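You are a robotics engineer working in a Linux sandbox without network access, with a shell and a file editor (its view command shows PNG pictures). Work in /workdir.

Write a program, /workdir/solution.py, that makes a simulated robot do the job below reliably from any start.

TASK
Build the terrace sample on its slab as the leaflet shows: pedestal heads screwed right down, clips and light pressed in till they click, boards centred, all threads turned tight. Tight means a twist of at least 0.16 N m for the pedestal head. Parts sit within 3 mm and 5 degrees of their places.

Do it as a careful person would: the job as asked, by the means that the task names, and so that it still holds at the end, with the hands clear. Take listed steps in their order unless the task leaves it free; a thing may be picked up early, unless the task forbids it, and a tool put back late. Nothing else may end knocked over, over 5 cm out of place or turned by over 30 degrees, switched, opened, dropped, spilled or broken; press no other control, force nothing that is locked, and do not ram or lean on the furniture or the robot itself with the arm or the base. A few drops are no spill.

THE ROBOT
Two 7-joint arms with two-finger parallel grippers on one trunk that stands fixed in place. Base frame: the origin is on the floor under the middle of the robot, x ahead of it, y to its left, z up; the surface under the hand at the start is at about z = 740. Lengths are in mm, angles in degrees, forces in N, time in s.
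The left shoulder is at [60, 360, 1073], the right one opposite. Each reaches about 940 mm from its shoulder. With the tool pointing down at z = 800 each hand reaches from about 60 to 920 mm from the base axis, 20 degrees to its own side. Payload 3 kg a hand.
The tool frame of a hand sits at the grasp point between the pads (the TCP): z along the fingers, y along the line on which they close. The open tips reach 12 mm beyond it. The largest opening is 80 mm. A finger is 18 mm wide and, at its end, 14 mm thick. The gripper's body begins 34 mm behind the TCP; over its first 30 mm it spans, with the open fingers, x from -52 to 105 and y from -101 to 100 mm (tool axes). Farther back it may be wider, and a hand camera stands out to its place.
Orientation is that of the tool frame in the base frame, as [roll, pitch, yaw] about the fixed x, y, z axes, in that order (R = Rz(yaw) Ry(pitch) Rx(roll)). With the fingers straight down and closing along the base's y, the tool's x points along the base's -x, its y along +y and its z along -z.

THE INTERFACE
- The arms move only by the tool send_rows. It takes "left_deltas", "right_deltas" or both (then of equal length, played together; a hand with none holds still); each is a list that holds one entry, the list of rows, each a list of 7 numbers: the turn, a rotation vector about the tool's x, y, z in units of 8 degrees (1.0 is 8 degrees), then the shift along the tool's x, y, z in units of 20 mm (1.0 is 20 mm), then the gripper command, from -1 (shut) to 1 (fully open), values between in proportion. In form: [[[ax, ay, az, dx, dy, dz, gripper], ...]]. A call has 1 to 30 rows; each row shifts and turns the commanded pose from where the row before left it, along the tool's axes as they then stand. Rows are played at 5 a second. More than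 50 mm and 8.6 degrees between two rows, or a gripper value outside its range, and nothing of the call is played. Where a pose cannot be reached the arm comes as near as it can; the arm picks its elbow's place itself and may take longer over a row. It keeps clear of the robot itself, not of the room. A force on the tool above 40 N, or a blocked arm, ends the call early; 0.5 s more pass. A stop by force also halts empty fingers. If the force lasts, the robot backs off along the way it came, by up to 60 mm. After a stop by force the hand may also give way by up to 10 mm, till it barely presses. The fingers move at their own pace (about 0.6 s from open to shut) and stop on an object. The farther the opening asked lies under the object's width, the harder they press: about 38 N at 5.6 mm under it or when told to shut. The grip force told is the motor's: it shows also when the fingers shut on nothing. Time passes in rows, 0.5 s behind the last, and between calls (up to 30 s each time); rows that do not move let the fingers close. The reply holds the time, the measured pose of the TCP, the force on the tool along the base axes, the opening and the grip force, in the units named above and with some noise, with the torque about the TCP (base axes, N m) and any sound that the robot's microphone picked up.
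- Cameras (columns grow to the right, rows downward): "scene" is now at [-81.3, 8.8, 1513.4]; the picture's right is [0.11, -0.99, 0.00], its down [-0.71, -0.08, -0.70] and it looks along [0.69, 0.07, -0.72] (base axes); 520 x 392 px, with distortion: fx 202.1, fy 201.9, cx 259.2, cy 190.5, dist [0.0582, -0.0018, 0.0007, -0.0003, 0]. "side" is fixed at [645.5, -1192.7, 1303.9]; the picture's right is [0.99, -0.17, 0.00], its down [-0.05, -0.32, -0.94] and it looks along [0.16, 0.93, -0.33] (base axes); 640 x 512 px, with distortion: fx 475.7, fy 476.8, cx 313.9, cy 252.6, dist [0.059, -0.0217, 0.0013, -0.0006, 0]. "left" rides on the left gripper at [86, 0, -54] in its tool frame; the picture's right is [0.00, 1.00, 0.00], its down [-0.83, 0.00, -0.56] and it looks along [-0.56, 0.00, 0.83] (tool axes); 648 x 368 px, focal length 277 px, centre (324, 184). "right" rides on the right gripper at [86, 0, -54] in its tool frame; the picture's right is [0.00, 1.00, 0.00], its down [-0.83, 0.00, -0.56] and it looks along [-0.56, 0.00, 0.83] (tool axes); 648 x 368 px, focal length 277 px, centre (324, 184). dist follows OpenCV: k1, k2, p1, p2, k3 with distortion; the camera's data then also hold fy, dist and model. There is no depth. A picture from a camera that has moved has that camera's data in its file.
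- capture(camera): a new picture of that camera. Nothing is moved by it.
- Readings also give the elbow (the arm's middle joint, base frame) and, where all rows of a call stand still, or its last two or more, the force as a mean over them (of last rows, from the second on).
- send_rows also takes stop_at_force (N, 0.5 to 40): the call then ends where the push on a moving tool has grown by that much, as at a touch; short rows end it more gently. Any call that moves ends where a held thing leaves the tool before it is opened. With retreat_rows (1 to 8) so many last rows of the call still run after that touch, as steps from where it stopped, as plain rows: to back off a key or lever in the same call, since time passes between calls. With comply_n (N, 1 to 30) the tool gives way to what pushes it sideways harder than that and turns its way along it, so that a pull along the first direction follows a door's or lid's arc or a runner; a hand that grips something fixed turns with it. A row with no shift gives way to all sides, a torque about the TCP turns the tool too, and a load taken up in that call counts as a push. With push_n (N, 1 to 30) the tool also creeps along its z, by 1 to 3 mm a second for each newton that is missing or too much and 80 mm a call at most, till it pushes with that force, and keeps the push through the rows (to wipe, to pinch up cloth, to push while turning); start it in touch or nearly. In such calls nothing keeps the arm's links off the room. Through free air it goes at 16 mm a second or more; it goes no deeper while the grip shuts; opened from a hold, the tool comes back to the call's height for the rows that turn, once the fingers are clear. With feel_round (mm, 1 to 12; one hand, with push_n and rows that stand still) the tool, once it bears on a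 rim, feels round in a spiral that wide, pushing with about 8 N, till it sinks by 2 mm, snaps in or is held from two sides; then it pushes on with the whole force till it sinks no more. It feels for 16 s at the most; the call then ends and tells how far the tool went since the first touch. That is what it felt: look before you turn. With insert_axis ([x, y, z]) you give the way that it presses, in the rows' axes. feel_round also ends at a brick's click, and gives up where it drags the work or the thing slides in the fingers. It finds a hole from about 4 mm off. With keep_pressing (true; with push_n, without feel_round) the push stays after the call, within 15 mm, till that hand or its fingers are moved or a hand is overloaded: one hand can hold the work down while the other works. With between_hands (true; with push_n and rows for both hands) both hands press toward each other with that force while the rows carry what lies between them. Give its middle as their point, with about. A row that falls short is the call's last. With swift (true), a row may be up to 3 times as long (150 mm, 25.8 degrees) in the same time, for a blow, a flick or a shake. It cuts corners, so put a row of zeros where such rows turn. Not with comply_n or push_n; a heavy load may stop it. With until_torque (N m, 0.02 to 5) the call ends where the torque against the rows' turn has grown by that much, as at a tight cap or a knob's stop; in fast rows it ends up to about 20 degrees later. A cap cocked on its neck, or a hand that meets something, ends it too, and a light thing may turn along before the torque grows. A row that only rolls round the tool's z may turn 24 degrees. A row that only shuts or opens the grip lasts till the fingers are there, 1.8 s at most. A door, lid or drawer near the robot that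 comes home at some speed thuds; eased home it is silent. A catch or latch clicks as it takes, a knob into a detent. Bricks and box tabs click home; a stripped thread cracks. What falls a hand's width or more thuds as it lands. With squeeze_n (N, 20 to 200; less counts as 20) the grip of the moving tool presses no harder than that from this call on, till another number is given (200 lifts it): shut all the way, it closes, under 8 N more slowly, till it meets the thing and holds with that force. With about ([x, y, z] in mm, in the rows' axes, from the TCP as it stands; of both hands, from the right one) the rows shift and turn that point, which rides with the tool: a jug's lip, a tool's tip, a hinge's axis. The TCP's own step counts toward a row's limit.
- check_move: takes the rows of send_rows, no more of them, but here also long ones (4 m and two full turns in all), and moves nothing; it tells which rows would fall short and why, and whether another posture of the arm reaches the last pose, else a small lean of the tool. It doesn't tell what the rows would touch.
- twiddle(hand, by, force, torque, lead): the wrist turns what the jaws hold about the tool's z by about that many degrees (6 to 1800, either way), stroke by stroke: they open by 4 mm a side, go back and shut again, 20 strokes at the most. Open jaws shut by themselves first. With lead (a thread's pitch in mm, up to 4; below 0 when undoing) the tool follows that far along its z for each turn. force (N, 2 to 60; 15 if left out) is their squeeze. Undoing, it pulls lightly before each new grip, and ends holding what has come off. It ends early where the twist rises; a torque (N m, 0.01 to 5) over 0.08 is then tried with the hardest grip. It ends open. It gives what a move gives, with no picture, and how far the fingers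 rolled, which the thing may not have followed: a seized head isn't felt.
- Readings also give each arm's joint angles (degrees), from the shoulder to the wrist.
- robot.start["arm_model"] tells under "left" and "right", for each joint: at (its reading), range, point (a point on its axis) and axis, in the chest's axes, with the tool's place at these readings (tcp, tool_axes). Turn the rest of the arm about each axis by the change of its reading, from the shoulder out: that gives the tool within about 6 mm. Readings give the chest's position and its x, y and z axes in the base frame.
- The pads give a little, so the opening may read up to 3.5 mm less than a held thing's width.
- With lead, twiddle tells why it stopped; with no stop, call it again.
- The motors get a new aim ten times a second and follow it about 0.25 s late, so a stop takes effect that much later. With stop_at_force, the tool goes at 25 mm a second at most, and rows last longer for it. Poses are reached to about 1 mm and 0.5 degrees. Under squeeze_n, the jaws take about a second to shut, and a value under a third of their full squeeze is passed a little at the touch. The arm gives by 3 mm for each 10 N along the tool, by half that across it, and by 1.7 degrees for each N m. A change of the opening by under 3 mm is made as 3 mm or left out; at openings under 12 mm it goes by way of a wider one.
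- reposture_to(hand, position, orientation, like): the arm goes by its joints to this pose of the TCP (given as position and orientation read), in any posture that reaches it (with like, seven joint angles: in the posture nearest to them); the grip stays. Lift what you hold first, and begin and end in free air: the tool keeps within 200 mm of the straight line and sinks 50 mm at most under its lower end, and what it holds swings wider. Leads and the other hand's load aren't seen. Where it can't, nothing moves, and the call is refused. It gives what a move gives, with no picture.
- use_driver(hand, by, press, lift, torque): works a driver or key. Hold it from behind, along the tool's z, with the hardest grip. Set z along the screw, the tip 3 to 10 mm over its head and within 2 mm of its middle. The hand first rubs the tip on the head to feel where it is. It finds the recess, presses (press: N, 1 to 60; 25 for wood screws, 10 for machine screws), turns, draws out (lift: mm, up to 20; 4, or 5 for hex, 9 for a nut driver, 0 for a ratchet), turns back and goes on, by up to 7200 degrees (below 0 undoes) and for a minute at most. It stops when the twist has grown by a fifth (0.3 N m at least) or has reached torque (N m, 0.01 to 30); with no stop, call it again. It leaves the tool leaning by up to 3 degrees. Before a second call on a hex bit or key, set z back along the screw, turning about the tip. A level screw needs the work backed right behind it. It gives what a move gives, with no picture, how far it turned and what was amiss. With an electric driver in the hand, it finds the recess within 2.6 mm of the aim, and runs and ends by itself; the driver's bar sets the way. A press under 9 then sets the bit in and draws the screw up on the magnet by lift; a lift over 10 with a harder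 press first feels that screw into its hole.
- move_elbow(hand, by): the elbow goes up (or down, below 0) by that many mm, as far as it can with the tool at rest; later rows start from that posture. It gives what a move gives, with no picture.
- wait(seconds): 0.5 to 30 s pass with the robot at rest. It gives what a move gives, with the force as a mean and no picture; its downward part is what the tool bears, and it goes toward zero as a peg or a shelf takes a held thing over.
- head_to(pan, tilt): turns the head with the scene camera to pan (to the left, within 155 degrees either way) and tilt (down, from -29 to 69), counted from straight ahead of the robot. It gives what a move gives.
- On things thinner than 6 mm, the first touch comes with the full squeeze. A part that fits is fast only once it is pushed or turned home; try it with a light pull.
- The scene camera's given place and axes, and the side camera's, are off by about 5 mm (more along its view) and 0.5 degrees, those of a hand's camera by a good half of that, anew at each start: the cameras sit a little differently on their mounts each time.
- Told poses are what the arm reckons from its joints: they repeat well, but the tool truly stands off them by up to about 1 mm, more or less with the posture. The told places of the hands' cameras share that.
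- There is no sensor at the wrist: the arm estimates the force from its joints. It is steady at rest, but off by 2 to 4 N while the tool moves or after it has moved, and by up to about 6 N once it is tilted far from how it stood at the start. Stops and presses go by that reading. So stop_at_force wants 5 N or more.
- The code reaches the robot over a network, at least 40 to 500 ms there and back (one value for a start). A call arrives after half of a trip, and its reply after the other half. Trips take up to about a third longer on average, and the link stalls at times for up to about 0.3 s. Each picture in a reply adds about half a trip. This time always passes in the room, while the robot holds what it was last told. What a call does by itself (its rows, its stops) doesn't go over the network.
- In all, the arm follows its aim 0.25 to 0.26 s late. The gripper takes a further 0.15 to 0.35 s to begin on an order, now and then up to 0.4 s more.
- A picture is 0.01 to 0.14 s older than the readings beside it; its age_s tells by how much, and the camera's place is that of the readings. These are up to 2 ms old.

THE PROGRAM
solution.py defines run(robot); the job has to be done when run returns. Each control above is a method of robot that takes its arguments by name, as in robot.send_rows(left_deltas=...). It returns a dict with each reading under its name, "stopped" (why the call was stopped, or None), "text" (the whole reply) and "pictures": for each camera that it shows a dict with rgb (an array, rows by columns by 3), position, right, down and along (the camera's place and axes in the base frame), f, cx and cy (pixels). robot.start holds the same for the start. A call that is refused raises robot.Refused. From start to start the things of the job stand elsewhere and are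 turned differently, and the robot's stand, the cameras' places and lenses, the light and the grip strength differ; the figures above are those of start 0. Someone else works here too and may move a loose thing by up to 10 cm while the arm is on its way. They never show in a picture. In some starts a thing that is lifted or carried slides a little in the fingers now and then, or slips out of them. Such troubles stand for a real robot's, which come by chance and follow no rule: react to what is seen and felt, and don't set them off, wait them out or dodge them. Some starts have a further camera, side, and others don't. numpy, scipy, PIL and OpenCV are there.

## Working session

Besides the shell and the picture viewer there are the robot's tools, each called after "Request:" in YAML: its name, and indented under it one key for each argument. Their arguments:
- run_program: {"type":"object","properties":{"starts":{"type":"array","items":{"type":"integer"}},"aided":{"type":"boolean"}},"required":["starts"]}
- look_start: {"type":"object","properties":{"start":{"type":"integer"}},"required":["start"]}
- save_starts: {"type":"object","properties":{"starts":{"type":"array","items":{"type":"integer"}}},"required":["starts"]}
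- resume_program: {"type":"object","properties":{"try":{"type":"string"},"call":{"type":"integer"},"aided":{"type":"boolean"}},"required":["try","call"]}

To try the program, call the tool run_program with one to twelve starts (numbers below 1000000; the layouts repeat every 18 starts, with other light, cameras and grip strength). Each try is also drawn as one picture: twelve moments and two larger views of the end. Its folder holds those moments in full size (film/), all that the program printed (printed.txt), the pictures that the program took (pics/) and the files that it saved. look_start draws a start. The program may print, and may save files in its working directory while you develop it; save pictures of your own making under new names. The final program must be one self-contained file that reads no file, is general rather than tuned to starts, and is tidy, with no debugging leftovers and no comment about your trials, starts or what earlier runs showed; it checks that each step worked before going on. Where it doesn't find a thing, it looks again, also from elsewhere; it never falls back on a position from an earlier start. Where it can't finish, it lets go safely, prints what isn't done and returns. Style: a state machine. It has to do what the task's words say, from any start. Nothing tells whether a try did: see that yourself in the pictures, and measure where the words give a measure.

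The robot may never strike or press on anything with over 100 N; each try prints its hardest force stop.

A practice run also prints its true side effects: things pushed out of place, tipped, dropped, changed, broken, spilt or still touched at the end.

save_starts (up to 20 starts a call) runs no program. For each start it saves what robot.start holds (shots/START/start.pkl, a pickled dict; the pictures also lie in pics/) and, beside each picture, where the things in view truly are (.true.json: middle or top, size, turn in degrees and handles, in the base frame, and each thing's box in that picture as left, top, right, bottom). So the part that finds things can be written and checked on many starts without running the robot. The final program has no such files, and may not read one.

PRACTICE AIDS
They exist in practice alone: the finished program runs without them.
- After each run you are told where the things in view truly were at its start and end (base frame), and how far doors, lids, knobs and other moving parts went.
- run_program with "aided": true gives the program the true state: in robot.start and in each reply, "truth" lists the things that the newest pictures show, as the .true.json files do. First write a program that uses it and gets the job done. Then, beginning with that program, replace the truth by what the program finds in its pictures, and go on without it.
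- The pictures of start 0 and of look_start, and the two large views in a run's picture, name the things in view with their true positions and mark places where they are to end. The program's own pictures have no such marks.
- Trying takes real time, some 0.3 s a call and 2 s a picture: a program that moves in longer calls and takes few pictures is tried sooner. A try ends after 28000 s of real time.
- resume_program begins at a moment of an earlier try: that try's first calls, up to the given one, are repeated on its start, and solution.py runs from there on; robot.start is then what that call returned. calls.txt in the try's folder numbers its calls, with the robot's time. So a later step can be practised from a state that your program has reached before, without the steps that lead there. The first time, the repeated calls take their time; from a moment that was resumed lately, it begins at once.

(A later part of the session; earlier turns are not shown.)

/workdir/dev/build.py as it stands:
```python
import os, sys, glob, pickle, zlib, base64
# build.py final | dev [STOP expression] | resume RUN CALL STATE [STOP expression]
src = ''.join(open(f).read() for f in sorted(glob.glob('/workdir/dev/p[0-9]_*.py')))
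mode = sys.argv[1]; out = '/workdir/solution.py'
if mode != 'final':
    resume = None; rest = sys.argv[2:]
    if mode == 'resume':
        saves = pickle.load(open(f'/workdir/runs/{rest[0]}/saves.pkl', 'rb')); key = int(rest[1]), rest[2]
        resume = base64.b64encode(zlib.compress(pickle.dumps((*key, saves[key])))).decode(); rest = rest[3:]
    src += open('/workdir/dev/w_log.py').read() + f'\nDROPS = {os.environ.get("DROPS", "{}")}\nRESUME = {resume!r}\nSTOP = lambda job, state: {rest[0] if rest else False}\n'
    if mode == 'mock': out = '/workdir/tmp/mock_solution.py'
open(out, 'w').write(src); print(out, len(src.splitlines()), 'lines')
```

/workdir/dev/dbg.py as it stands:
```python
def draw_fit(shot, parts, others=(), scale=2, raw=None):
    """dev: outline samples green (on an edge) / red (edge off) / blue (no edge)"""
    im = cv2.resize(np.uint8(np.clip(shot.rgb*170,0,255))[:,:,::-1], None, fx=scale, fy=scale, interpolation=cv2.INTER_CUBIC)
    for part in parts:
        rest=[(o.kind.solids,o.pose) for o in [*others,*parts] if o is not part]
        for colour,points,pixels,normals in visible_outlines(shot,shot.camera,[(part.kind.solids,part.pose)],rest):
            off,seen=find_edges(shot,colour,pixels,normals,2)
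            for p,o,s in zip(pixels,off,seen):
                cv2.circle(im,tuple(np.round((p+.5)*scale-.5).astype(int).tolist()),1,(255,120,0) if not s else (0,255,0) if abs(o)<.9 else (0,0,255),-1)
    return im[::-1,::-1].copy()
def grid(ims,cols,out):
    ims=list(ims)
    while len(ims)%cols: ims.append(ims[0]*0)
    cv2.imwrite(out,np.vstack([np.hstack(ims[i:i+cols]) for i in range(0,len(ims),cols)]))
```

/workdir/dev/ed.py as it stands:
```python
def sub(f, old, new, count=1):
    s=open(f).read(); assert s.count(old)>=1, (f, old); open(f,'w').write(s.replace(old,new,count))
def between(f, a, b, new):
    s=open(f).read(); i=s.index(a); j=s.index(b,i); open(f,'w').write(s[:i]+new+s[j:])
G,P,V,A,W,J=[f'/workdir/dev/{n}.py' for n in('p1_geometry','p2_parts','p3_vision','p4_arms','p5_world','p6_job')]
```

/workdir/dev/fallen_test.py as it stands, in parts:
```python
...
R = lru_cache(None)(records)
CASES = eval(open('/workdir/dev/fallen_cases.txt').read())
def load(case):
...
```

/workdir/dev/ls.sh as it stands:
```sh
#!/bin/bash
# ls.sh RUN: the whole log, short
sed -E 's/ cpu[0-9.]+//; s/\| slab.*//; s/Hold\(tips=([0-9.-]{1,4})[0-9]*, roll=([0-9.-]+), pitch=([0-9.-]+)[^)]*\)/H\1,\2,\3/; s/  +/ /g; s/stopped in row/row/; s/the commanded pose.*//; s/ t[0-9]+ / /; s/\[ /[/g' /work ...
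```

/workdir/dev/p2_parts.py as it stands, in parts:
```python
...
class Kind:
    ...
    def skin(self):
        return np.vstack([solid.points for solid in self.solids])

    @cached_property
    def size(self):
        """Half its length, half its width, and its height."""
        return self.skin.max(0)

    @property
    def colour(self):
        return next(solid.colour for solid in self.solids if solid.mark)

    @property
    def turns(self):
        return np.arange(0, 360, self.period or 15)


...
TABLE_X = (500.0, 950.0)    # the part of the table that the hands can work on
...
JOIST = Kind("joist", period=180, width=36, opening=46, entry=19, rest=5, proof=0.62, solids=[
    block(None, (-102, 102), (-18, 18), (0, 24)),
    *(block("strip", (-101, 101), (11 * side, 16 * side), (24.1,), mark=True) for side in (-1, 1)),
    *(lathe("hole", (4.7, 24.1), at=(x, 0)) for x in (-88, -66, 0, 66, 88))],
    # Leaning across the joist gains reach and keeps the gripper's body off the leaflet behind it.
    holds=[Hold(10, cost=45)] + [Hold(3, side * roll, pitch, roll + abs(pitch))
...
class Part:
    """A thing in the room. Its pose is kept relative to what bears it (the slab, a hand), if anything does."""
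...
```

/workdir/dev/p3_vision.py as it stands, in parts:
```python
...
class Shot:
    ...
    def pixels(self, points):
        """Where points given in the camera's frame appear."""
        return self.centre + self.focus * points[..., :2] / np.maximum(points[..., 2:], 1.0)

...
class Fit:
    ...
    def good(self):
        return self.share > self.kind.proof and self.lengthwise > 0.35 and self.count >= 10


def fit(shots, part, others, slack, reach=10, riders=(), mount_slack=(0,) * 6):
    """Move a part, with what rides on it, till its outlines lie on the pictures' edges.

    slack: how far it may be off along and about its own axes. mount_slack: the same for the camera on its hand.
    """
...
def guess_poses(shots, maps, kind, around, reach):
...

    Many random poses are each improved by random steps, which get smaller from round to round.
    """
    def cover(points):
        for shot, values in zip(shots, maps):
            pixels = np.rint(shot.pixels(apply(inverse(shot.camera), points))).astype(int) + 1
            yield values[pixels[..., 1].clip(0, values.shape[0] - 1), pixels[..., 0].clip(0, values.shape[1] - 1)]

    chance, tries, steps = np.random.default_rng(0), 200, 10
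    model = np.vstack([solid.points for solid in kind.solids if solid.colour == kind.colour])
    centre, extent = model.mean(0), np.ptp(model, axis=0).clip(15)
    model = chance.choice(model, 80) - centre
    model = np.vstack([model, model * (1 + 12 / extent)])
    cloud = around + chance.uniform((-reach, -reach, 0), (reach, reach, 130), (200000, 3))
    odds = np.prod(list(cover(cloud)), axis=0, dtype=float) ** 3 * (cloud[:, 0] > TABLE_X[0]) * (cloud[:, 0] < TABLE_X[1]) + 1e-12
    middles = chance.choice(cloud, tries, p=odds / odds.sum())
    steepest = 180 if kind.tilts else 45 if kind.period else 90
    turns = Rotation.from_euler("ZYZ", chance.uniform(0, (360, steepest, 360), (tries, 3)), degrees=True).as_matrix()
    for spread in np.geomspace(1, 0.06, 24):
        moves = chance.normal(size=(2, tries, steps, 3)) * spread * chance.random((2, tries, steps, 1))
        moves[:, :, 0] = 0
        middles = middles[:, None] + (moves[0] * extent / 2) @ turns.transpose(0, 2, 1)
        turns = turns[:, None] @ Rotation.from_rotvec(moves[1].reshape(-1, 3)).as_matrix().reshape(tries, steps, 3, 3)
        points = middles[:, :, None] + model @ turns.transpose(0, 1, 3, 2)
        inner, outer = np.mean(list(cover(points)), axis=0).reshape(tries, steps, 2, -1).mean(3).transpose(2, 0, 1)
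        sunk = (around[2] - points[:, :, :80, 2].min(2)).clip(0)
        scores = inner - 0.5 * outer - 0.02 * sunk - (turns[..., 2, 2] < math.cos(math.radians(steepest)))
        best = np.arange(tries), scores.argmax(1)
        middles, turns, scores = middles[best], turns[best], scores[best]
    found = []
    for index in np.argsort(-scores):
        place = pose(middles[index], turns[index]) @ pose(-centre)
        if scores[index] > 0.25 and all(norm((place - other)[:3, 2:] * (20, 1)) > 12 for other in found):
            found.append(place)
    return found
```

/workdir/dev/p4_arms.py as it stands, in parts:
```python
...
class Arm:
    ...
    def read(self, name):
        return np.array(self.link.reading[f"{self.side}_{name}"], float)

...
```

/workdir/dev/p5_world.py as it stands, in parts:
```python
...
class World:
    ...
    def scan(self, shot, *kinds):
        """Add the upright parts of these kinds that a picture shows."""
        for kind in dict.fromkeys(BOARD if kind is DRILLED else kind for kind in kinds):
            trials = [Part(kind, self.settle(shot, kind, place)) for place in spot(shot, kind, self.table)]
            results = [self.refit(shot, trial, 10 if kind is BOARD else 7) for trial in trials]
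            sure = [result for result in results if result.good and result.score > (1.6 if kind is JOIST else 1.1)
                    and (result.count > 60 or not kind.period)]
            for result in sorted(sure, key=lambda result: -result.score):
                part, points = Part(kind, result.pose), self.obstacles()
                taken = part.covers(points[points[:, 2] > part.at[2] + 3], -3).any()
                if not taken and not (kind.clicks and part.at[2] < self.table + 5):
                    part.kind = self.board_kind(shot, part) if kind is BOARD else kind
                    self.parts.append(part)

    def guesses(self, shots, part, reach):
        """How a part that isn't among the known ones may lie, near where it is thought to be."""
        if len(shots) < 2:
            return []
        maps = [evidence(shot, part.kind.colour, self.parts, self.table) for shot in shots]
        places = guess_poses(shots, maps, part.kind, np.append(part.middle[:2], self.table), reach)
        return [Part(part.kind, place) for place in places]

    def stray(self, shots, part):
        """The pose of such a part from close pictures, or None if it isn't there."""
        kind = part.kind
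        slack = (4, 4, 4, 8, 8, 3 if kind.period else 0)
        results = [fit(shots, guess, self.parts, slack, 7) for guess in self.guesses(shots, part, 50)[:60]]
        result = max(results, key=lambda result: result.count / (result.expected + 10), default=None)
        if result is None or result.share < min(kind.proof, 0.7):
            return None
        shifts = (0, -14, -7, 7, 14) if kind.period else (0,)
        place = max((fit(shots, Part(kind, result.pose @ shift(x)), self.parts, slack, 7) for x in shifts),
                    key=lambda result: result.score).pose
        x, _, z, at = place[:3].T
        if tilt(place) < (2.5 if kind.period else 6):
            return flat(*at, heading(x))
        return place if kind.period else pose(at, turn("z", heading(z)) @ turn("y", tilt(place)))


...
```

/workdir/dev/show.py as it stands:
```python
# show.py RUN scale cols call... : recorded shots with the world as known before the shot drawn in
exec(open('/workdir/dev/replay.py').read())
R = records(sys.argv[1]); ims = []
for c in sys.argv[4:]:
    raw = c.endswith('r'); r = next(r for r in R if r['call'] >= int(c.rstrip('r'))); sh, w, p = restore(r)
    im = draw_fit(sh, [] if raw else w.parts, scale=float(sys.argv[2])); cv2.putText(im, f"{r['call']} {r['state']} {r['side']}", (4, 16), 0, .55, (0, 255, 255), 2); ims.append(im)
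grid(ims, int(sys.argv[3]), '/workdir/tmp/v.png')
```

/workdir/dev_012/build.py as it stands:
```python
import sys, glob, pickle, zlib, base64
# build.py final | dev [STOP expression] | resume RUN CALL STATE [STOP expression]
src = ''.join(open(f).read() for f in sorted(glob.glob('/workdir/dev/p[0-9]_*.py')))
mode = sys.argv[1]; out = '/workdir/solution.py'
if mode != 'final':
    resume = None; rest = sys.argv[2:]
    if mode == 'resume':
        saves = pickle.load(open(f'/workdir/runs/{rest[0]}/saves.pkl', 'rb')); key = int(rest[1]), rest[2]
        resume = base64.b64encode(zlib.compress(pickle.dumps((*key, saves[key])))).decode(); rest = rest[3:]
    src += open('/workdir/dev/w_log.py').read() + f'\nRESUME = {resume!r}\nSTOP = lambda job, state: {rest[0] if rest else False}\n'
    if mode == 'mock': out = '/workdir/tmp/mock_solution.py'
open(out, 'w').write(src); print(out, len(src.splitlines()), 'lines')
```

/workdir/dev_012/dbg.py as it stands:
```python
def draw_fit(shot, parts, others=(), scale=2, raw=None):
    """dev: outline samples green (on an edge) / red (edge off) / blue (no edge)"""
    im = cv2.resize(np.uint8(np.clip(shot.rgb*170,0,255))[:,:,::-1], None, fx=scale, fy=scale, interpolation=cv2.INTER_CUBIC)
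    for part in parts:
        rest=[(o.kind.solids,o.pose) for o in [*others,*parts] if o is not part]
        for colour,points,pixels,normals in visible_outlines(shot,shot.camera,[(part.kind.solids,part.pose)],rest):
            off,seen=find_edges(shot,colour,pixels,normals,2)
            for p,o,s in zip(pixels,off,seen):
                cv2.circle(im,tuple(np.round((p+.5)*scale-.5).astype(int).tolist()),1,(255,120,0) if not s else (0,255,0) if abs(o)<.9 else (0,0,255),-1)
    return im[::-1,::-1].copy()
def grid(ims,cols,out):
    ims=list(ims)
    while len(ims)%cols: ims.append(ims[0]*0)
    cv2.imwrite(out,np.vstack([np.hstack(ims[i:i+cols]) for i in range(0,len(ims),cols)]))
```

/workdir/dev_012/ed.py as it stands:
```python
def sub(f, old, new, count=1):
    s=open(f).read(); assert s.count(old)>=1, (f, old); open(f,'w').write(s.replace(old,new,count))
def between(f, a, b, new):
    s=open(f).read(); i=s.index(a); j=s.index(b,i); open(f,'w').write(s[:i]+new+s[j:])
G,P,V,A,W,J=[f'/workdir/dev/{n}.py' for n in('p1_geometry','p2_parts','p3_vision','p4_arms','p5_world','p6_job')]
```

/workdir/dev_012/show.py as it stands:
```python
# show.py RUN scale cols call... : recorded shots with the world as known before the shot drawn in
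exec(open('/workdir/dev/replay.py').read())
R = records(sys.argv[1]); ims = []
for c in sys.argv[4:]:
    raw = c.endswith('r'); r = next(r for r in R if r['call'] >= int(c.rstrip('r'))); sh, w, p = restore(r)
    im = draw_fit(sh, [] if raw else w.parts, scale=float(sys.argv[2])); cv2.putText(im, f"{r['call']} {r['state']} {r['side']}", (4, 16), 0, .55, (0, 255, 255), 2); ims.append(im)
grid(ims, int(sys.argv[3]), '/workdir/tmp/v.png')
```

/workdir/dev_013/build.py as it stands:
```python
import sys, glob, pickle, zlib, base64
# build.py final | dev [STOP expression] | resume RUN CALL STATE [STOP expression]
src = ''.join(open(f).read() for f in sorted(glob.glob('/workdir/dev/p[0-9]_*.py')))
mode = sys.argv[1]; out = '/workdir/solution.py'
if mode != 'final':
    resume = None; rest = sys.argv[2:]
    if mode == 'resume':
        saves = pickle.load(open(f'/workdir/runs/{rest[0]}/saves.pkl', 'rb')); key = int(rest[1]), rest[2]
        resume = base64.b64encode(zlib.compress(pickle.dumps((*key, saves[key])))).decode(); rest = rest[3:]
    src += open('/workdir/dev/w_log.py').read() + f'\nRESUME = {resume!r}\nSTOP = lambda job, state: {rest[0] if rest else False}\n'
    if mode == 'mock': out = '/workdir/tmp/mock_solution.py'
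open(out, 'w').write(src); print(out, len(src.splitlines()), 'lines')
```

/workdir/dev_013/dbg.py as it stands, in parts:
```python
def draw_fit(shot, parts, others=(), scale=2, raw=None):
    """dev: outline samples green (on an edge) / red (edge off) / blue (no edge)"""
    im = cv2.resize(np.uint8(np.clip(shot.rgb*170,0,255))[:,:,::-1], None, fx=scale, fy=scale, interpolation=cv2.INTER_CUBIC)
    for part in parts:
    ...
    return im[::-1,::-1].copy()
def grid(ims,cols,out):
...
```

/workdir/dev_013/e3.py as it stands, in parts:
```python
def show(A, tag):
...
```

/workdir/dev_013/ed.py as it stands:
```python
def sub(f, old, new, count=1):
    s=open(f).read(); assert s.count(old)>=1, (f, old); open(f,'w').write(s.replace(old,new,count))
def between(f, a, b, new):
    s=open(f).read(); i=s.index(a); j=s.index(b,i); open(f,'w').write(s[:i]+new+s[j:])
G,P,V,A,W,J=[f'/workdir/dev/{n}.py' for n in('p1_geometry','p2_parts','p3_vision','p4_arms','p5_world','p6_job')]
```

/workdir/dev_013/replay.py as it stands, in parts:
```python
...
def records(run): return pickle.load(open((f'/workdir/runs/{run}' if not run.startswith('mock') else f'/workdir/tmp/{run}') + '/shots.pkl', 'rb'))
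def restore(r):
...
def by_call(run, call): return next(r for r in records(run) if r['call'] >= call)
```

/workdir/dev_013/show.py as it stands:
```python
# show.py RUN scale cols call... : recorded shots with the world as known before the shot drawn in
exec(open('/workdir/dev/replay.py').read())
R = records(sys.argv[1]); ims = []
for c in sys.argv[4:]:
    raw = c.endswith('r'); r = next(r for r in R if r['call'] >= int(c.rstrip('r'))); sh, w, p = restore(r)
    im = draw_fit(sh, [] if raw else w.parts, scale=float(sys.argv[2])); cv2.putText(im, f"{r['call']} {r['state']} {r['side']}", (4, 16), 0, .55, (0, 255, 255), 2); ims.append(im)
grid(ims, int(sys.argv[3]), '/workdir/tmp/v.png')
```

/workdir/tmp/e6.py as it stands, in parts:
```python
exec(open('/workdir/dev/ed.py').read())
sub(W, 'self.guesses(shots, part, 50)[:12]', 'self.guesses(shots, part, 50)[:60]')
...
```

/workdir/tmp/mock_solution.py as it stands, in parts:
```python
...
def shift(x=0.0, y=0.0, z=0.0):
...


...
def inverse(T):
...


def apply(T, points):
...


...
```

Request:
resume_program:
  try: "013_start9"
  call: 31
  aided: true

```text
start 9: the program ran to its end; ended at 690 s after 296 calls; force stops 0; side effects: none; picture: runs/017_start9/film.png
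truly, at the start (base frame, mm): pedestal slab middle [716.0, 63.0, 766.0], turned -98.0 degrees; joist pad middle [698.0, -282.0, 744.0], turned -91.0 degrees; joist pad middle [642.0, -376.0, 744.0], turned -79.0 degrees; joist pad middle [768.0, -291.0, 744.0], turned -100.0 degrees; joist pad middle [725.0, -383.0, 744.0], turned -104.0 degrees; aluminium joist middle [842.0, 392.0, 752.0], turned 2.0 degrees; aluminium joist middle [876.0, -261.0, 752.0], turned 10.0 degrees; reeded teak board middle [568.0, 372.0, 750.0], turned -92.0 degrees; drilled teak board middle [766.0, 364.0, 750.0], turned -90.0 degrees; reeded teak board middle [660.0, 359.0, 750.0], turned -95.0 degrees; pedestal head middle [715.0, -144.0, 766.0], turned -90.0 degrees; pedestal head middle [693.0, -217.0, 766.0], turned -95.0 degrees; pedestal head middle [794.0, -133.0, 766.0], turned -87.0 degrees; pedestal head middle [769.0, -219.0, 766.0], turned -85.0 degrees; board clip middle [566.0, -148.0, 754.0], turned -86.0 degrees; board clip middle [569.0, -196.0, 754.0], turned -86.0 degrees
truly, at the end (base frame, mm): pedestal slab middle [695.0, 64.0, 766.0], turned -99.0 degrees; joist pad middle [698.0, -282.0, 744.0], turned -91.0 degrees; joist pad middle [642.0, -376.0, 744.0], turned -79.0 degrees; joist pad middle [768.0, -291.0, 744.0], turned -100.0 degrees; joist pad middle [725.0, -383.0, 744.0], turned -104.0 degrees; aluminium joist middle [842.0, 392.0, 752.0], turned 2.0 degrees; aluminium joist middle [876.0, -261.0, 752.0], turned 10.0 degrees; reeded teak board middle [568.0, 372.0, 750.0], turned -92.0 degrees; drilled teak board middle [766.0, 364.0, 750.0], turned -90.0 degrees; reeded teak board middle [660.0, 359.0, 750.0], turned -95.0 degrees; pedestal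 head middle [596.0, -2.0, 804.0], turned -109.0 degrees; pedestal head middle [770.0, -29.0, 804.0], turned -59.0 degrees; pedestal head middle [620.0, 156.0, 804.0], turned -58.0 degrees; pedestal head middle [794.0, 130.0, 804.0], turned 22.0 degrees; board clip middle [572.0, -244.0, 754.0], turned -86.0 degrees; board clip middle [614.0, -145.0, 754.0], turned -86.0 degrees
71 log lines; last: [325] t690 CHECK>CHOOSE cpu0.2 head [595.8  -2.6 777.3] err [-0.2 -0.6 -0.2] tilt 0.0/0 | slab [694.7  63.4 739.6] err [-0.3 -0.6  0.1] dyaw 0.4 tilt 
CARRY: the head left the fingers
CARRY: the head left the fingers
CARRY: the head left the fingers
SIGHT: the fingers have no room at the head
```

```bash
cd /workdir; dev/ls.sh $(ls runs | tail -1) | head -70
```

```text
[31] CHOOSE>SIGHT seat0 left head [714.3 -144. 739.7] H12,0,-12 turn 315 cost 17 
[31] SIGHT>GRASP head [714.2 -144.2 739.7] err [-0.8 -0.2 0.2] tilt 0.0/0
 ! practice drop at [747.7, -25.4, 853.4]
CARRY: the head left the fingers
[42] FIND_FALLEN>CHOOSE head [732.8 -152. 775.8] err [5.3 4.5 6.6] tilt 130.7/132 
[55] CHOOSE>SIGHT seat0 right head [768.8 -219.4 739.6] H12,0,0 turn 315 cost 3 RELAY [696.1 63.4 754.6] 0
[55] SIGHT>GRASP head [768.6 -219.1 739.5] err [-0.4 -0.1 0. ] tilt 0.0/0
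[69] CHOOSE>SIGHT seat0 left head [696.1 63.4 754.6] H12,0,0 turn 270 cost 0 
[69] SIGHT>GRASP head [696.3 62.7 754.6] err [-0.7 -0.3 0.1] tilt 0.0/0
[108] CHECK>CHOOSE head [794.1 130.1 777.6] err [0.1 -0.9 0.1] tilt 0.0/0 
[110] CHOOSE>SIGHT seat1 right head [692.4 -217.1 739.7] H12,0,0 turn 30 cost 2 
[110] SIGHT>GRASP head [692.2 -217.5 739.6] err [-0.8 -0.5 0.1] tilt 0.0/0
[149] CHECK>CHOOSE head [771.1 -28.8 776.3] err [0.1 -0.8 -1.2] tilt 0.0/0 
[151] CHOOSE>SIGHT seat2 right head [792.2 -133.3 739.4] H12,0,0 turn 45 cost 0 
[151] SIGHT>GRASP head [793.1 -133. 739.3] err [-0.9 0. -0.2] tilt 0.0/0
 ! practice drop at [643.1, 119.6, 877.8]
CARRY: the head left the fingers
[161] FIND_FALLEN>CHOOSE head [673.4 77.5 754.1] err [-0.6 -0.5 -0.4] tilt 0.0/0 
[174] CHOOSE>SIGHT seat2 left head [673.4 77.5 754.1] H12,0,0 turn 315 cost 0 
[174] SIGHT>GRASP head [673.5 77.7 754.2] err [-0.5 -0.3 -0.3] tilt 0.0/0
[212] CHECK>CHOOSE head [619.8 155.1 777.3] err [-0.2 -0.9 -0.2] tilt 0.0/0 
[214] CHOOSE>SIGHT seat3 right head [732.8 -152. 775.8] H15.6,0,105 turn 165 cost 74 RELAY [714.2 -144.2 759.5] 75
[214] SIGHT>GRASP head [732.6 -152.1 775.8] err [5.2 4.5 6.4] tilt 131.3/132
 ! practice drop at [712.7, -154.7, 881.4]
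CARRY: the head left the fingers
[229] FIND_FALLEN>CHOOSE head [670.7 -177. 776. ] err [-7. -1.6 6.6] tilt 131.5/132 
[241] CHOOSE>SIGHT seat3 right head [670.7 -177. 776. ] H15.6,0,-105 turn 345 cost 53 RELAY [714.2 -144.2 759.5] 75
[241] SIGHT>GRASP head [670.6 -177. 776. ] err [-7.1 -1.6 6.7] tilt 131.2/132
[258] CHOOSE>SIGHT seat3 right head [714.2 -144.2 759.5] H12.9,0,-48 turn 345 cost 47 
SIGHT: the fingers have no room at the head
[258] SIGHT>RECOVER head [712.2 -142.1 758.9] err [-7.7 -7.4 -1.3] tilt 74.9/75
[266] CHOOSE>SIGHT seat3 right head [712.2 -142.1 758.9] H13.0,0,-75 turn 345 cost 38 RELAY [714.2 -144.2 759.5] 75
[266] SIGHT>GRASP head [712.3 -142. 759.2] err [-7.6 -7.4 -0.9] tilt 74.7/75
[283] CHOOSE>SIGHT seat3 right head [714.2 -144.2 759.5] H12.9,0,-48 turn 0 cost 47 
[283] SIGHT>GRASP head [713.4 -144.6 758.9] err [-7.4 -7.4 -1.3] tilt 74.9/75
[325] CHECK>CHOOSE head [595.8 -2.6 777.3] err [-0.2 -0.6 -0.2] tilt 0.0/0 
```

```bash
cd /workdir; DROPS="{4:[0.85],5:[0.75],6:[0.9],7:[0.8]}" python3 dev/build.py resume 013_start9 193 CHOOSE "job.seats[7].part is not None or DEV['calls']>520"
```

```text
/workdir/solution.py 1846 lines
```

Request:
resume_program:
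  try: "013_start9"
  call: 193
  aided: true

```text
start 9: the program ran to its end; ended at 653 s after 152 calls; force stops 0; side effects: none; picture: runs/018_start9/film.png
truly, at the start (base frame, mm): pedestal slab middle [716.0, 63.0, 766.0], turned -98.0 degrees; joist pad middle [698.0, -282.0, 744.0], turned -91.0 degrees; joist pad middle [642.0, -376.0, 744.0], turned -79.0 degrees; joist pad middle [768.0, -291.0, 744.0], turned -100.0 degrees; joist pad middle [725.0, -383.0, 744.0], turned -104.0 degrees; aluminium joist middle [842.0, 392.0, 752.0], turned 2.0 degrees; aluminium joist middle [876.0, -261.0, 752.0], turned 10.0 degrees; reeded teak board middle [568.0, 372.0, 750.0], turned -92.0 degrees; drilled teak board middle [766.0, 364.0, 750.0], turned -90.0 degrees; reeded teak board middle [660.0, 359.0, 750.0], turned -95.0 degrees; pedestal head middle [715.0, -144.0, 766.0], turned -90.0 degrees; pedestal head middle [693.0, -217.0, 766.0], turned -95.0 degrees; pedestal head middle [794.0, -133.0, 766.0], turned -87.0 degrees; pedestal head middle [769.0, -219.0, 766.0], turned -85.0 degrees; board clip middle [566.0, -148.0, 754.0], turned -86.0 degrees; board clip middle [569.0, -196.0, 754.0], turned -86.0 degrees
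truly, at the end (base frame, mm): pedestal slab middle [695.0, 63.0, 766.0], turned -99.0 degrees; joist pad middle [794.0, 130.0, 807.0], turned -60.0 degrees; joist pad middle [620.0, 156.0, 807.0], turned 2.0 degrees; joist pad middle [596.0, -3.0, 807.0], turned -62.0 degrees; joist pad middle [770.0, -29.0, 807.0], turned 161.0 degrees; aluminium joist middle [842.0, 392.0, 752.0], turned 2.0 degrees; aluminium joist middle [876.0, -261.0, 752.0], turned 10.0 degrees; reeded teak board middle [568.0, 372.0, 750.0], turned -92.0 degrees; drilled teak board middle [766.0, 364.0, 750.0], turned -90.0 degrees; reeded teak board middle [660.0, 359.0, 750.0], turned -95.0 degrees; pedestal head middle [794.0, 129.0, 804.0], turned -69.0 degrees; pedestal head middle [620.0, 156.0, 804.0], turned -48.0 degrees; pedestal head middle [596.0, -3.0, 804.0], turned -77.0 degrees; pedestal head middle [770.0, -29.0, 804.0], turned -50.0 degrees; board clip middle [572.0, -244.0, 754.0], turned -86.0 degrees; board clip middle [614.0, -145.0, 754.0], turned -86.0 degrees
56 log lines; last: [343] t653 CHECK>CHOOSE cpu0.2 pad [596.3  -3.1 802.9] err [ 0.3 -0.1 -0.1] tilt 0.0/0 | slab [695.1  63.  739.1] err [ 0.1  0.  -0.4] dyaw 0.5 tilt 0
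CARRY: the pad left the fingers
CARRY: the pad left the fingers
CARRY: the pad left the fingers
CARRY: the pad left the fingers
```

```bash
cd /workdir; dev/ls.sh $(ls runs | tail -1) | head -70
```

```text
[193] CHOOSE>SIGHT seat4 right pad [697.5 -283.1 739.7] H1.5,0,0 turn 30 cost 1 RELAY [695.1 62.8 754.7] 0
[193] SIGHT>GRASP pad [697.6 -282.7 739.6] err [-0.4 -0.7 -0.4] tilt 0.0/0
 ! practice drop at [694.6, 62.7, 838.7]
CARRY: the pad left the fingers
[203] FIND_FALLEN>CHOOSE pad [694.7 53.8 754.7] err [-0.3 -1.2 -0.3] tilt 0.0/0 
[216] CHOOSE>SIGHT seat4 left pad [694.7 53.8 754.7] H1.5,0,0 turn 150 cost 1 
[216] SIGHT>GRASP pad [694.8 53.9 754.9] err [-0.2 -1.1 -0.1] tilt 0.0/0
[229] CHECK>CHOOSE pad [794.2 128.4 802.9] err [0.2 -1.6 -0.1] tilt 0.0/0 
[231] CHOOSE>SIGHT seat5 right pad [724.6 -383.6 739.7] H1.5,0,0 turn 15 cost 0 
[231] SIGHT>GRASP pad [724.8 -383.8 739.7] err [-0.2 -0.8 -0.3] tilt 0.0/0
 ! practice drop at [759.0, -118.6, 880.9]
CARRY: the pad left the fingers
[242] FIND_FALLEN>CHOOSE pad [731.4 -145.9 739.6] err [-0.6 0.1 -0.4] tilt 0.0/180 
[254] CHOOSE>SIGHT seat5 right pad [731.4 -145.9 739.6] H1.5,0,0 turn 90 cost 0 
[254] SIGHT>GRASP pad [731.4 -145.9 739.6] err [-0.6 0.1 -0.4] tilt 0.0/180
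[267] CHECK>CHOOSE pad [769.1 -29.7 803.2] err [-0.9 -0.7 0.2] tilt 0.0/180 
[269] CHOOSE>SIGHT seat6 right pad [642. -376.8 739.8] H1.5,0,0 turn 15 cost 0 
[269] SIGHT>GRASP pad [642. -376.7 739.7] err [-0. -0.7 -0.3] tilt 0.0/0
 ! practice drop at [618.4, 155.1, 890.1]
CARRY: the pad left the fingers
[279] FIND_FALLEN>CHOOSE pad [620.4 94.8 754.7] err [-0.6 -0.2 -0.3] tilt 0.0/0 
[292] CHOOSE>SIGHT seat6 left pad [620.4 94.8 754.7] H1.5,0,0 turn 240 cost 10 
[292] SIGHT>GRASP pad [620.3 94.6 754.8] err [-0.7 -0.4 -0.2] tilt 0.0/0
[305] CHECK>CHOOSE pad [620.3 154.9 803. ] err [0.3 -1.1 -0. ] tilt 0.0/0 
[307] CHOOSE>SIGHT seat7 right pad [767.6 -289.7 739.4] H1.5,0,0 turn 30 cost 0 
[307] SIGHT>GRASP pad [767.5 -291.5 739.4] err [-0.5 -0.5 -0.6] tilt 0.0/0
 ! practice drop at [618.0, -39.3, 884.7]
CARRY: the pad left the fingers
[318] FIND_FALLEN>CHOOSE pad [667.9 -120.3 739.6] err [-0.1 -0.3 -0.4] tilt 0.0/0 
[330] CHOOSE>SIGHT seat7 right pad [667.9 -120.3 739.6] H1.5,0,0 turn 90 cost 0 
[330] SIGHT>GRASP pad [667.9 -120.5 739.6] err [-0.1 -0.5 -0.4] tilt 0.0/0
[343] CHECK>CHOOSE pad [596.3 -3.1 802.9] err [0.3 -0.1 -0.1] tilt 0.0/0 
```

```bash
cd /workdir; python3 - <<'E'
exec(open('/workdir/dev/replay.py').read())
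ims=[]
for c in (232,255,229,268):
    r=by_call('018_start9',c); sh,w,p=restore(r); u,v=sh.pixels(apply(inverse(sh.camera),p.middle))
    ims.append(cv2.resize(cv2.getRectSubPix(np.ascontiguousarray(sh.raw[:,:,::-1]),(110,110),(float(u),float(v))),None,fx=2.8,fy=2.8,interpolation=cv2.INTER_CUBIC)[::-1,::-1]); print(r['call'],r['state'])
grid(ims,4,'/workdir/tmp/v.png')
E
```

```text
234 SIGHT
256 SIGHT
231 CHECK
269 CHECK
```

View /workdir/tmp/v.png

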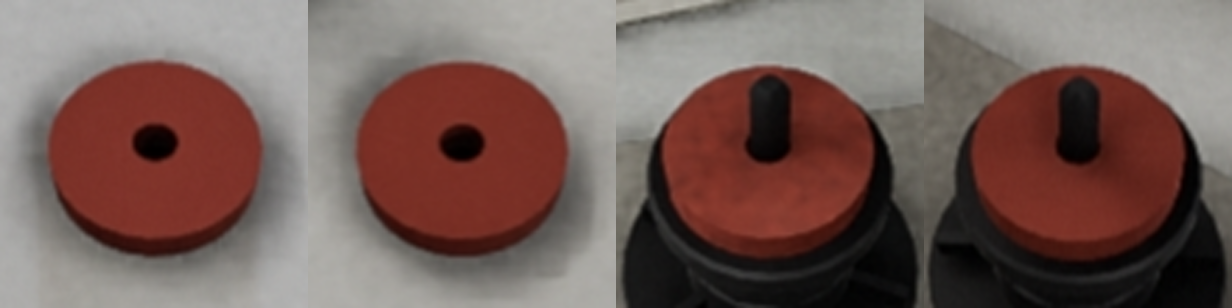

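```bash
cd /workdir; DROPS="{8:[0.5,0.8],9:[0.6,0.85]}" python3 dev/build.py resume 013_start9 269 CHOOSE "job.seats[9].part is not None or DEV['calls']>520"
```

```text
/workdir/solution.py 1846 lines
```

Request:
resume_program:
  try: "013_start9"
  call: 269
  aided: true

```text
start 9: the program ran to its end; ended at 1213 s after 308 calls; force stops 0; side effects: none; picture: runs/019_start9/film.png
truly, at the start (base frame, mm): pedestal slab middle [716.0, 63.0, 766.0], turned -98.0 degrees; joist pad middle [698.0, -282.0, 744.0], turned -91.0 degrees; joist pad middle [642.0, -376.0, 744.0], turned -79.0 degrees; joist pad middle [768.0, -291.0, 744.0], turned -100.0 degrees; joist pad middle [725.0, -383.0, 744.0], turned -104.0 degrees; aluminium joist middle [842.0, 392.0, 752.0], turned 2.0 degrees; aluminium joist middle [876.0, -261.0, 752.0], turned 10.0 degrees; reeded teak board middle [568.0, 372.0, 750.0], turned -92.0 degrees; drilled teak board middle [766.0, 364.0, 750.0], turned -90.0 degrees; reeded teak board middle [660.0, 359.0, 750.0], turned -95.0 degrees; pedestal head middle [715.0, -144.0, 766.0], turned -90.0 degrees; pedestal head middle [693.0, -217.0, 766.0], turned -95.0 degrees; pedestal head middle [794.0, -133.0, 766.0], turned -87.0 degrees; pedestal head middle [769.0, -219.0, 766.0], turned -85.0 degrees; board clip middle [566.0, -148.0, 754.0], turned -86.0 degrees; board clip middle [569.0, -196.0, 754.0], turned -86.0 degrees
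truly, at the end (base frame, mm): pedestal slab middle [695.0, 63.0, 766.0], turned -99.0 degrees; joist pad middle [770.0, -29.0, 807.0], turned -69.0 degrees; joist pad middle [620.0, 155.0, 807.0], turned -27.0 degrees; joist pad middle [596.0, -3.0, 807.0], turned -79.0 degrees; joist pad middle [794.0, 129.0, 807.0], turned -52.0 degrees; aluminium joist middle [708.0, 142.0, 823.0], turned 82.0 degrees; aluminium joist middle [727.0, -58.0, 775.0], turned -133.0 degrees; reeded teak board middle [568.0, 372.0, 750.0], turned -92.0 degrees; drilled teak board middle [766.0, 364.0, 750.0], turned -90.0 degrees; reeded teak board middle [660.0, 359.0, 750.0], turned -95.0 degrees; pedestal head middle [794.0, 129.0, 804.0], turned -69.0 degrees; pedestal head middle [620.0, 156.0, 804.0], turned -48.0 degrees; pedestal head middle [596.0, -3.0, 804.0], turned -77.0 degrees; pedestal head middle [770.0, -29.0, 804.0], turned -50.0 degrees; board clip middle [566.0, -148.0, 754.0], turned -86.0 degrees; board clip middle [569.0, -196.0, 754.0], turned -86.0 degrees
55 log lines; last: [518] t1213 FIND_FALLEN>CHOOSE cpu36.6 joist [307.9 -41.5 785.1] err [-427.3   16.5   18.9] dyaw -36.3 tilt 43.2/104 | slab [695.   63.5 740. ] err [0
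CARRY: the joist left the fingers
CARRY: the joist left the fingers
SIGHT: the joist isn't where it was
DRAG: a move was refused: row 1 steps farther than a row can; nothing moved
SIGHT: the joist isn't where it was
DRAG: the joist isn't where it was
```

```bash
cd /workdir; dev/ls.sh $(ls runs | tail -1) | head -50
```

```text
[269] CHOOSE>SIGHT seat8 right joist [874.9 -261.3 739.8] H3,14,0 turn 0 cost 21 
[269] SIGHT>GRASP joist [875.5 -260.5 739.8] err [-0.5 0.5 -0.2] dyaw 0.1 tilt 0.0/0
 ! practice drop at [808.7, -143.8, 888.0]
CARRY: the joist left the fingers
[279] FIND_FALLEN>CHOOSE joist [861.3 -200.6 739.5] err [0.3 0.4 -0.4] dyaw -0.4 tilt 0.0/0 
[291] CHOOSE>SIGHT seat8 right joist [861.3 -200.6 739.5] H3,19,0 turn 0 cost 25 
[291] SIGHT>GRASP joist [860.7 -200.9 739.5] err [-0.3 0.1 -0.4] dyaw -0.4 tilt 0.0/0
 ! practice drop at [712.3, 27.7, 905.2]
CARRY: the joist left the fingers
 ! 430 ['right hand out of reach, approached as far as the arm can: row 3 (row 3: joint 2, 4 at its end (1 is at the sh']
[301] FIND_FALLEN>CHOOSE joist [257.5 -251.4 813.9] err [-478.6 -193.5 46.8] dyaw -14.1 tilt 49.0/104 
[439] CHOOSE>SIGHT seat8 right joist [257.5 -251.4 813.9] H3,14,0 turn 0 cost 18 
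 ! 440 ['right hand out of reach, approached as far as the arm can: row 5 (row 5: joint 2, 4 at its end (1 is at the sh']
SIGHT: the joist isn't where it was
[439] SIGHT>RECOVER joist [257.5 -251.4 813.9] err [-478.6 -193.5 46.8] dyaw -14.1 tilt 49.0/104
 ! 445 ['right hand out of reach, approached as far as the arm can: row 2 (row 2: joint 2, 4 at its end (1 is at the sh']
 ! 449 ["right hand out of reach, approached as far as the arm can: row 1 (row 1: the arm would meet the robot's body; "]
 ! 451 ['right hand out of reach, approached as far as the arm can: row 1 (row 1: joint 4 at its end (1 is at the shoul']
[444] FIND_FALLEN>CHOOSE joist [230.8 -368.2 752.4] err [-506.8 -310.2 -16.9] dyaw -41.2 tilt 61.5/104 
[452] CHOOSE>SIGHT seat8 left joist [840.1 391.7 739.7] H3,14,0 turn 0 cost 38 
[452] SIGHT>GRASP joist [842. 392.6 739.6] err [-0. 0.6 -0.3] dyaw -0.1 tilt 0.0/0
[466] CHECK>CHOOSE joist [706. 142. 810.6] err [-2. 0. -0.4] dyaw -0.5 tilt 0.0/0 
[468] CHOOSE>DRAG
 ! 470 ['right hand out of reach, approached as far as the arm can: row 5 (row 5: joint 2, 4 at its end (1 is at the sh']
 ! 472 ['right hand out of reach, approached as far as the arm can: row 1 (row 1: joint 2, 4 at its end (1 is at the sh']
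 ! 474 ['right hand out of reach, approached as far as the arm can: row 1 (row 1: joint 2, 4 at its end (1 is at the sh']
 ! 475 ['right hand out of reach, approached as far as the arm can: row 2 (row 2: joint 2, 4 at its end (1 is at the sh']
DRAG: a move was refused: row 1 steps farther than a row can; nothing moved
[477] CHOOSE>SIGHT seat9 left joist [206.8 -428.7 845.1] H3,-14,0 turn 180 cost 16 
 ! 478 ['right hand out of reach, approached as far as the arm can: row 1 (row 1: joint 2, 4 at its end (1 is at the sh']
 ! 480 ['right hand out of reach, approached as far as the arm can: row 1 (row 1: joint 2, 4 at its end (1 is at the sh']
SIGHT: the joist isn't where it was
[477] SIGHT>RECOVER joist [206.8 -428.7 845.1] err [-526.6 -367. 79.7] dyaw 42.4 tilt 37.6/104
 ! 483 ['right hand out of reach, approached as far as the arm can: row 1 (row 1: joint 2, 4 at its end (1 is at the sh']
 ! 485 ['right hand out of reach, approached as far as the arm can: row 1 (row 1: joint 2, 4 at its end (1 is at the sh']
 ! 495 ['right hand out of reach, approached as far as the arm can: row 10 (row 10: joint 2, 4 at its end (1 is at the ']
[482] FIND_FALLEN>CHOOSE joist [720.9 176.6 749.4] err [14.1 40.1 -63. ] dyaw 30.3 tilt 27.7/0 
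[510] CHOOSE>DRAG
DRAG: the joist isn't where it was
[518] FIND_FALLEN>CHOOSE joist [307.9 -41.5 785.1] err [-427.3 16.5 18.9] dyaw -36.3 tilt 43.2/104 
```

```bash
cd /workdir; python3 dev/show.py 019_start9 0.66 3 303r 305r 307r 281r 283r 285r 2>&1 | tail -1;  python3 - <<'E'
exec(open('/workdir/dev/replay.py').read())
print([r['call'] for r in records('019_start9') if r['state']=='FIND_FALLEN'][:24])
E
```

```text
[281, 283, 285, 287, 289, 291, 304, 306, 308, 310, 312, 314, 317, 319, 321, 323, 325, 327, 329, 331, 333, 336, 338, 340]
```

View /workdir/tmp/v.png

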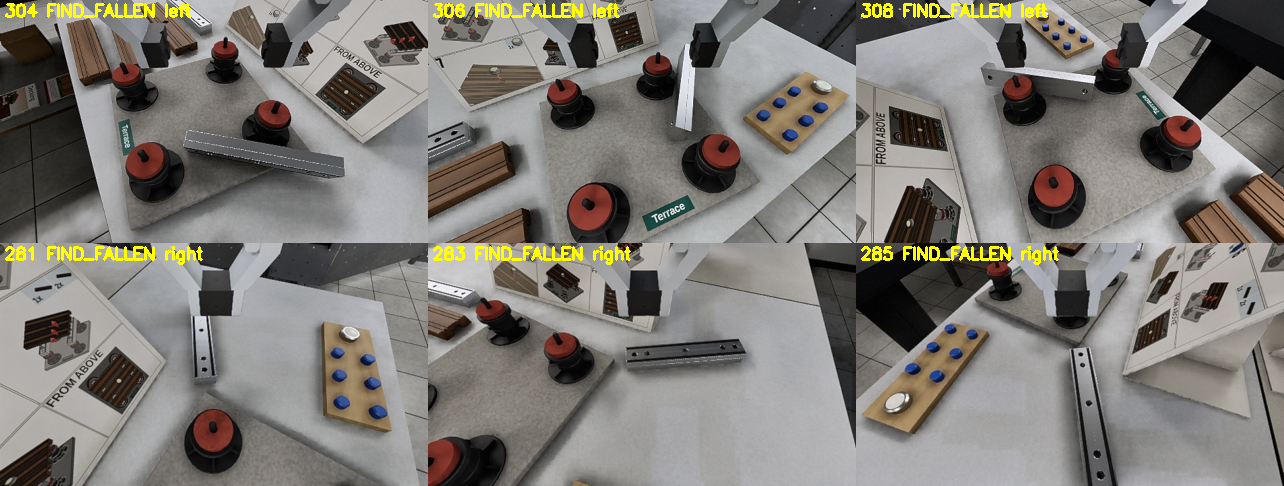

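```bash
cd /workdir; cat > tmp/e7.py <<'E'
exec(open('/workdir/dev/ed.py').read())
sub(V, '''        sunk = (around[2] - points[:, :, :80, 2].min(2)).clip(0)
        scores = inner - 0.5 * outer - 0.02 * sunk - (turns[..., 2, 2] < math.cos(math.radians(steepest)))
''', '''        sunk = (around[2] - points[:, :, :80, 2].min(2)).clip(0)
        barred = ~in_range(middles) | (turns[..., 2, 2] < math.cos(math.radians(steepest)))
        scores = inner - 0.5 * outer - 0.02 * sunk - barred
''')
sub(V, '''    chance, tries, steps = np''', '''    def in_range(points):
        near = (abs(points - around) < (reach, reach, 130)).all(-1)
        return near & (points[..., 0] > TABLE_X[0]) & (points[..., 0] < TABLE_X[1])

    chance, tries, steps = np''')
sub(V, "(cloud[:, 0] > TABLE_X[0]) * (cloud[:, 0] < TABLE_X[1]) + 1e-12", "in_range(cloud) + 1e-12")
sub(V, '''        return self.share > self.kind.proof and self.lengthwise > 0.35 and self.count >= 10
''', '''        return self.share > self.kind.proof and self.lengthwise > 0.35 and self.count >= 10

    @property
    def convincing(self):
        """Good enough to believe in a part that wasn't known to be there."""
        return self.good and self.score > (1.6 if self.kind is JOIST else 1.1) and (self.count > 60 or not self.kind.period)
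''')
sub(W, '''            sure = [result for result in results if result.good and result.score > (1.6 if kind is JOIST else 1.1)
                    and (result.count > 60 or not kind.period)]
            for result in sorted(sure, key=lambda result: -result.score):
''', '''            for result in sorted((result for result in results if result.convincing), key=lambda result: -result.score):
''')
between(W, '        results = [fit(shots, guess', '        x, _, z, at = place', '''        results = [fit(shots, guess, self.parts, slack, 7) for guess in self.guesses(shots, part, 70)[:20 if kind.period else 60]]
        if not results:
            return None
        place = max(results, key=Fit.support).pose
        shifts = (0, -7, 7, -14, 14, -22, 22) if kind.period else (0,)
        result = max((fit(shots, Part(kind, place @ shift(x)), self.parts, slack, 7) for x in shifts), key=Fit.support)
        if not result.convincing:
            return None
        place = result.pose
''')
sub(V, '''    @property
    def good(self):''', '''    def support(self):
        """For choosing among poses: like the score, but it counts for less if little of the part would show."""
        return self.score * self.expected / (self.expected + 10)

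    @property
    def good(self):''')
f='/workdir/dev/fallen_cases.txt'; s=open(f).read().rstrip()[:-1]
s+=""" ('019_start9', (281, 283, 285), 'joist', (808, -143), 190, (861, -201, 0)),
 ('019_start9', (287, 289, 291), 'joist', (861, -201), 60, (861, -201, 0)),
 ('019_start9', (304, 306, 308), 'joist', (712, 27), 190, (736, -58, 104)),
 ('019_start9', (304, 306, 308), 'joist', (736, -58), 60, (736, -58, 104)),
 ('019_start9', (310, 312, 314), 'joist', (712, 27), 60, None),
 ('019_start9', (317, 319, 321), 'joist', (712, 27), 60, None),
]
"""; open(f,'w').write(s)
E
python3 tmp/e7.py; python3 dev/fallen_test.py | cut -c1-200
```

```text
0 head far [[721, -93, 763], [920, 88, 775], [929, -33, 766], [819, -186, 799]] true (727, -99, 0)
1 head far [[726, -95, 763], [827, -104, 765], [776, -119, 828], [779, 78, 765]] true (847, -96, 132)
2 head far [[699, 28, 764], [841, -99, 772], [501, 157, 789], [502, 158, 857]] true (697, 29, 0)
3 head far [[830, -91, 769], [506, 136, 778], [760, -90, 821], [532, 255, 819]] true (837, -95, 132)
4 head [838.6 -87.3 766. ] tilt 131 low 0.5 share 0.90 true (837, -95, 132) 4.3s
5 head [838.6 -87.5 766.1] tilt 131 low 0.6 share 0.88 true (837, -95, 132) 4.5s
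6 head far [[726, -98, 759], [720, -414, 846], [501, -71, 782], [827, -244, 777]] true (727, -99, 0)
7 clip far [[673, -81, 748], [620, -152, 761]] true (672, -82, 90)
8 clip [672.8 -81.1 748.2] tilt 84 low -0.9 share 0.86 true (672, -82, 90) 3.5s
9 head [ 726.5 -113.4  764.7] tilt 71 low -1.1 share 0.89 true (731, -97, 71) 5.2s
10 head far [[772, -81, 759], [923, 95, 765], [934, -54, 809], [773, 79, 765]] true (775, -93, 0)
11 head [774.4 -92.5 776.9] tilt 13 low 8.9 share 0.67 true (775, -93, 0) 4.9s
12 joist far [[858, -204, 757], [752, 25, 828], [826, -133, 755], [809, -100, 802]] true (861, -201, 0)
13 joist [ 861.3 -200.6  751.6] tilt 0 low -0.2 share 0.92 true (861, -201, 0) 3.5s
14 joist far [[754, -92, 794], [540, 113, 793], [778, -97, 744], [745, -46, 775]] true (736, -58, 104)
15 joist NONE true (736, -58, 104) 3.3s
16 joist NONE true None 2.9s
17 joist NONE true None 3.5s
```

```bash
cd /workdir; DROPS="{16:[0.45],17:[0.6],18:[0.8]}" python3 dev/build.py resume 013_start9 431 CHOOSE "job.seats[18].part is not None or DEV['calls']>640"
```

```text
/workdir/solution.py 1860 lines
```

Request:
resume_program:
  try: "013_start9"
  call: 431
  aided: true

```text
start 9: the program ran to its end; ended at 1103 s after 226 calls; force stops 0; side effects: terrace board2 is still touched; picture: runs/020_start9/film.png
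truly, at the start (base frame, mm): pedestal slab middle [716.0, 63.0, 766.0], turned -98.0 degrees; joist pad middle [698.0, -282.0, 744.0], turned -91.0 degrees; joist pad middle [642.0, -376.0, 744.0], turned -79.0 degrees; joist pad middle [768.0, -291.0, 744.0], turned -100.0 degrees; joist pad middle [725.0, -383.0, 744.0], turned -104.0 degrees; aluminium joist middle [842.0, 392.0, 752.0], turned 2.0 degrees; aluminium joist middle [876.0, -261.0, 752.0], turned 10.0 degrees; reeded teak board middle [568.0, 372.0, 750.0], turned -92.0 degrees; drilled teak board middle [766.0, 364.0, 750.0], turned -90.0 degrees; reeded teak board middle [660.0, 359.0, 750.0], turned -95.0 degrees; pedestal head middle [715.0, -144.0, 766.0], turned -90.0 degrees; pedestal head middle [693.0, -217.0, 766.0], turned -95.0 degrees; pedestal head middle [794.0, -133.0, 766.0], turned -87.0 degrees; pedestal head middle [769.0, -219.0, 766.0], turned -85.0 degrees; board clip middle [566.0, -148.0, 754.0], turned -86.0 degrees; board clip middle [569.0, -196.0, 754.0], turned -86.0 degrees
truly, at the end (base frame, mm): pedestal slab middle [695.0, 63.0, 766.0], turned -99.0 degrees; joist pad middle [770.0, -29.0, 807.0], turned -69.0 degrees; aluminium joist middle [683.0, -16.0, 823.0], turned 81.0 degrees; aluminium joist middle [707.0, 142.0, 823.0], turned 82.0 degrees; reeded teak board middle [760.0, 53.0, 846.0], turned -99.0 degrees; drilled teak board middle [766.0, 364.0, 750.0], turned -90.0 degrees; reeded teak board middle [628.0, 73.0, 872.0], turned -98.0 degrees; pedestal head middle [794.0, 129.0, 804.0], turned -69.0 degrees; pedestal head middle [620.0, 156.0, 804.0], turned -47.0 degrees; pedestal head middle [596.0, -3.0, 804.0], turned -77.0 degrees; pedestal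 head middle [770.0, -29.0, 804.0], turned -50.0 degrees; board clip middle [748.0, -26.0, 837.0], turned -65.0 degrees; board clip middle [683.0, -16.0, 837.0], turned -65.0 degrees; board clip middle [642.0, 152.0, 837.0], turned -50.0 degrees; marker light middle [601.0, -296.0, 754.0], turned -85.0 degrees; clip holder middle [596.0, -226.0, 746.0], turned -86.0 degrees
58 log lines; last: [631] t1103 LOWER>RECOVER cpu0.2 off [-3.  -0.  26.4] F[0.  0.1 0.1]
CARRY: the board left the fingers
CARRY: the board left the fingers
LOWER: the board doesn't go into its place
LOWER: the board doesn't go into its place
LOWER: the board doesn't go into its place
LOWER: the board doesn't go into its place
LOWER: the board doesn't go into its place
LOWER: the board doesn't go into its place
```

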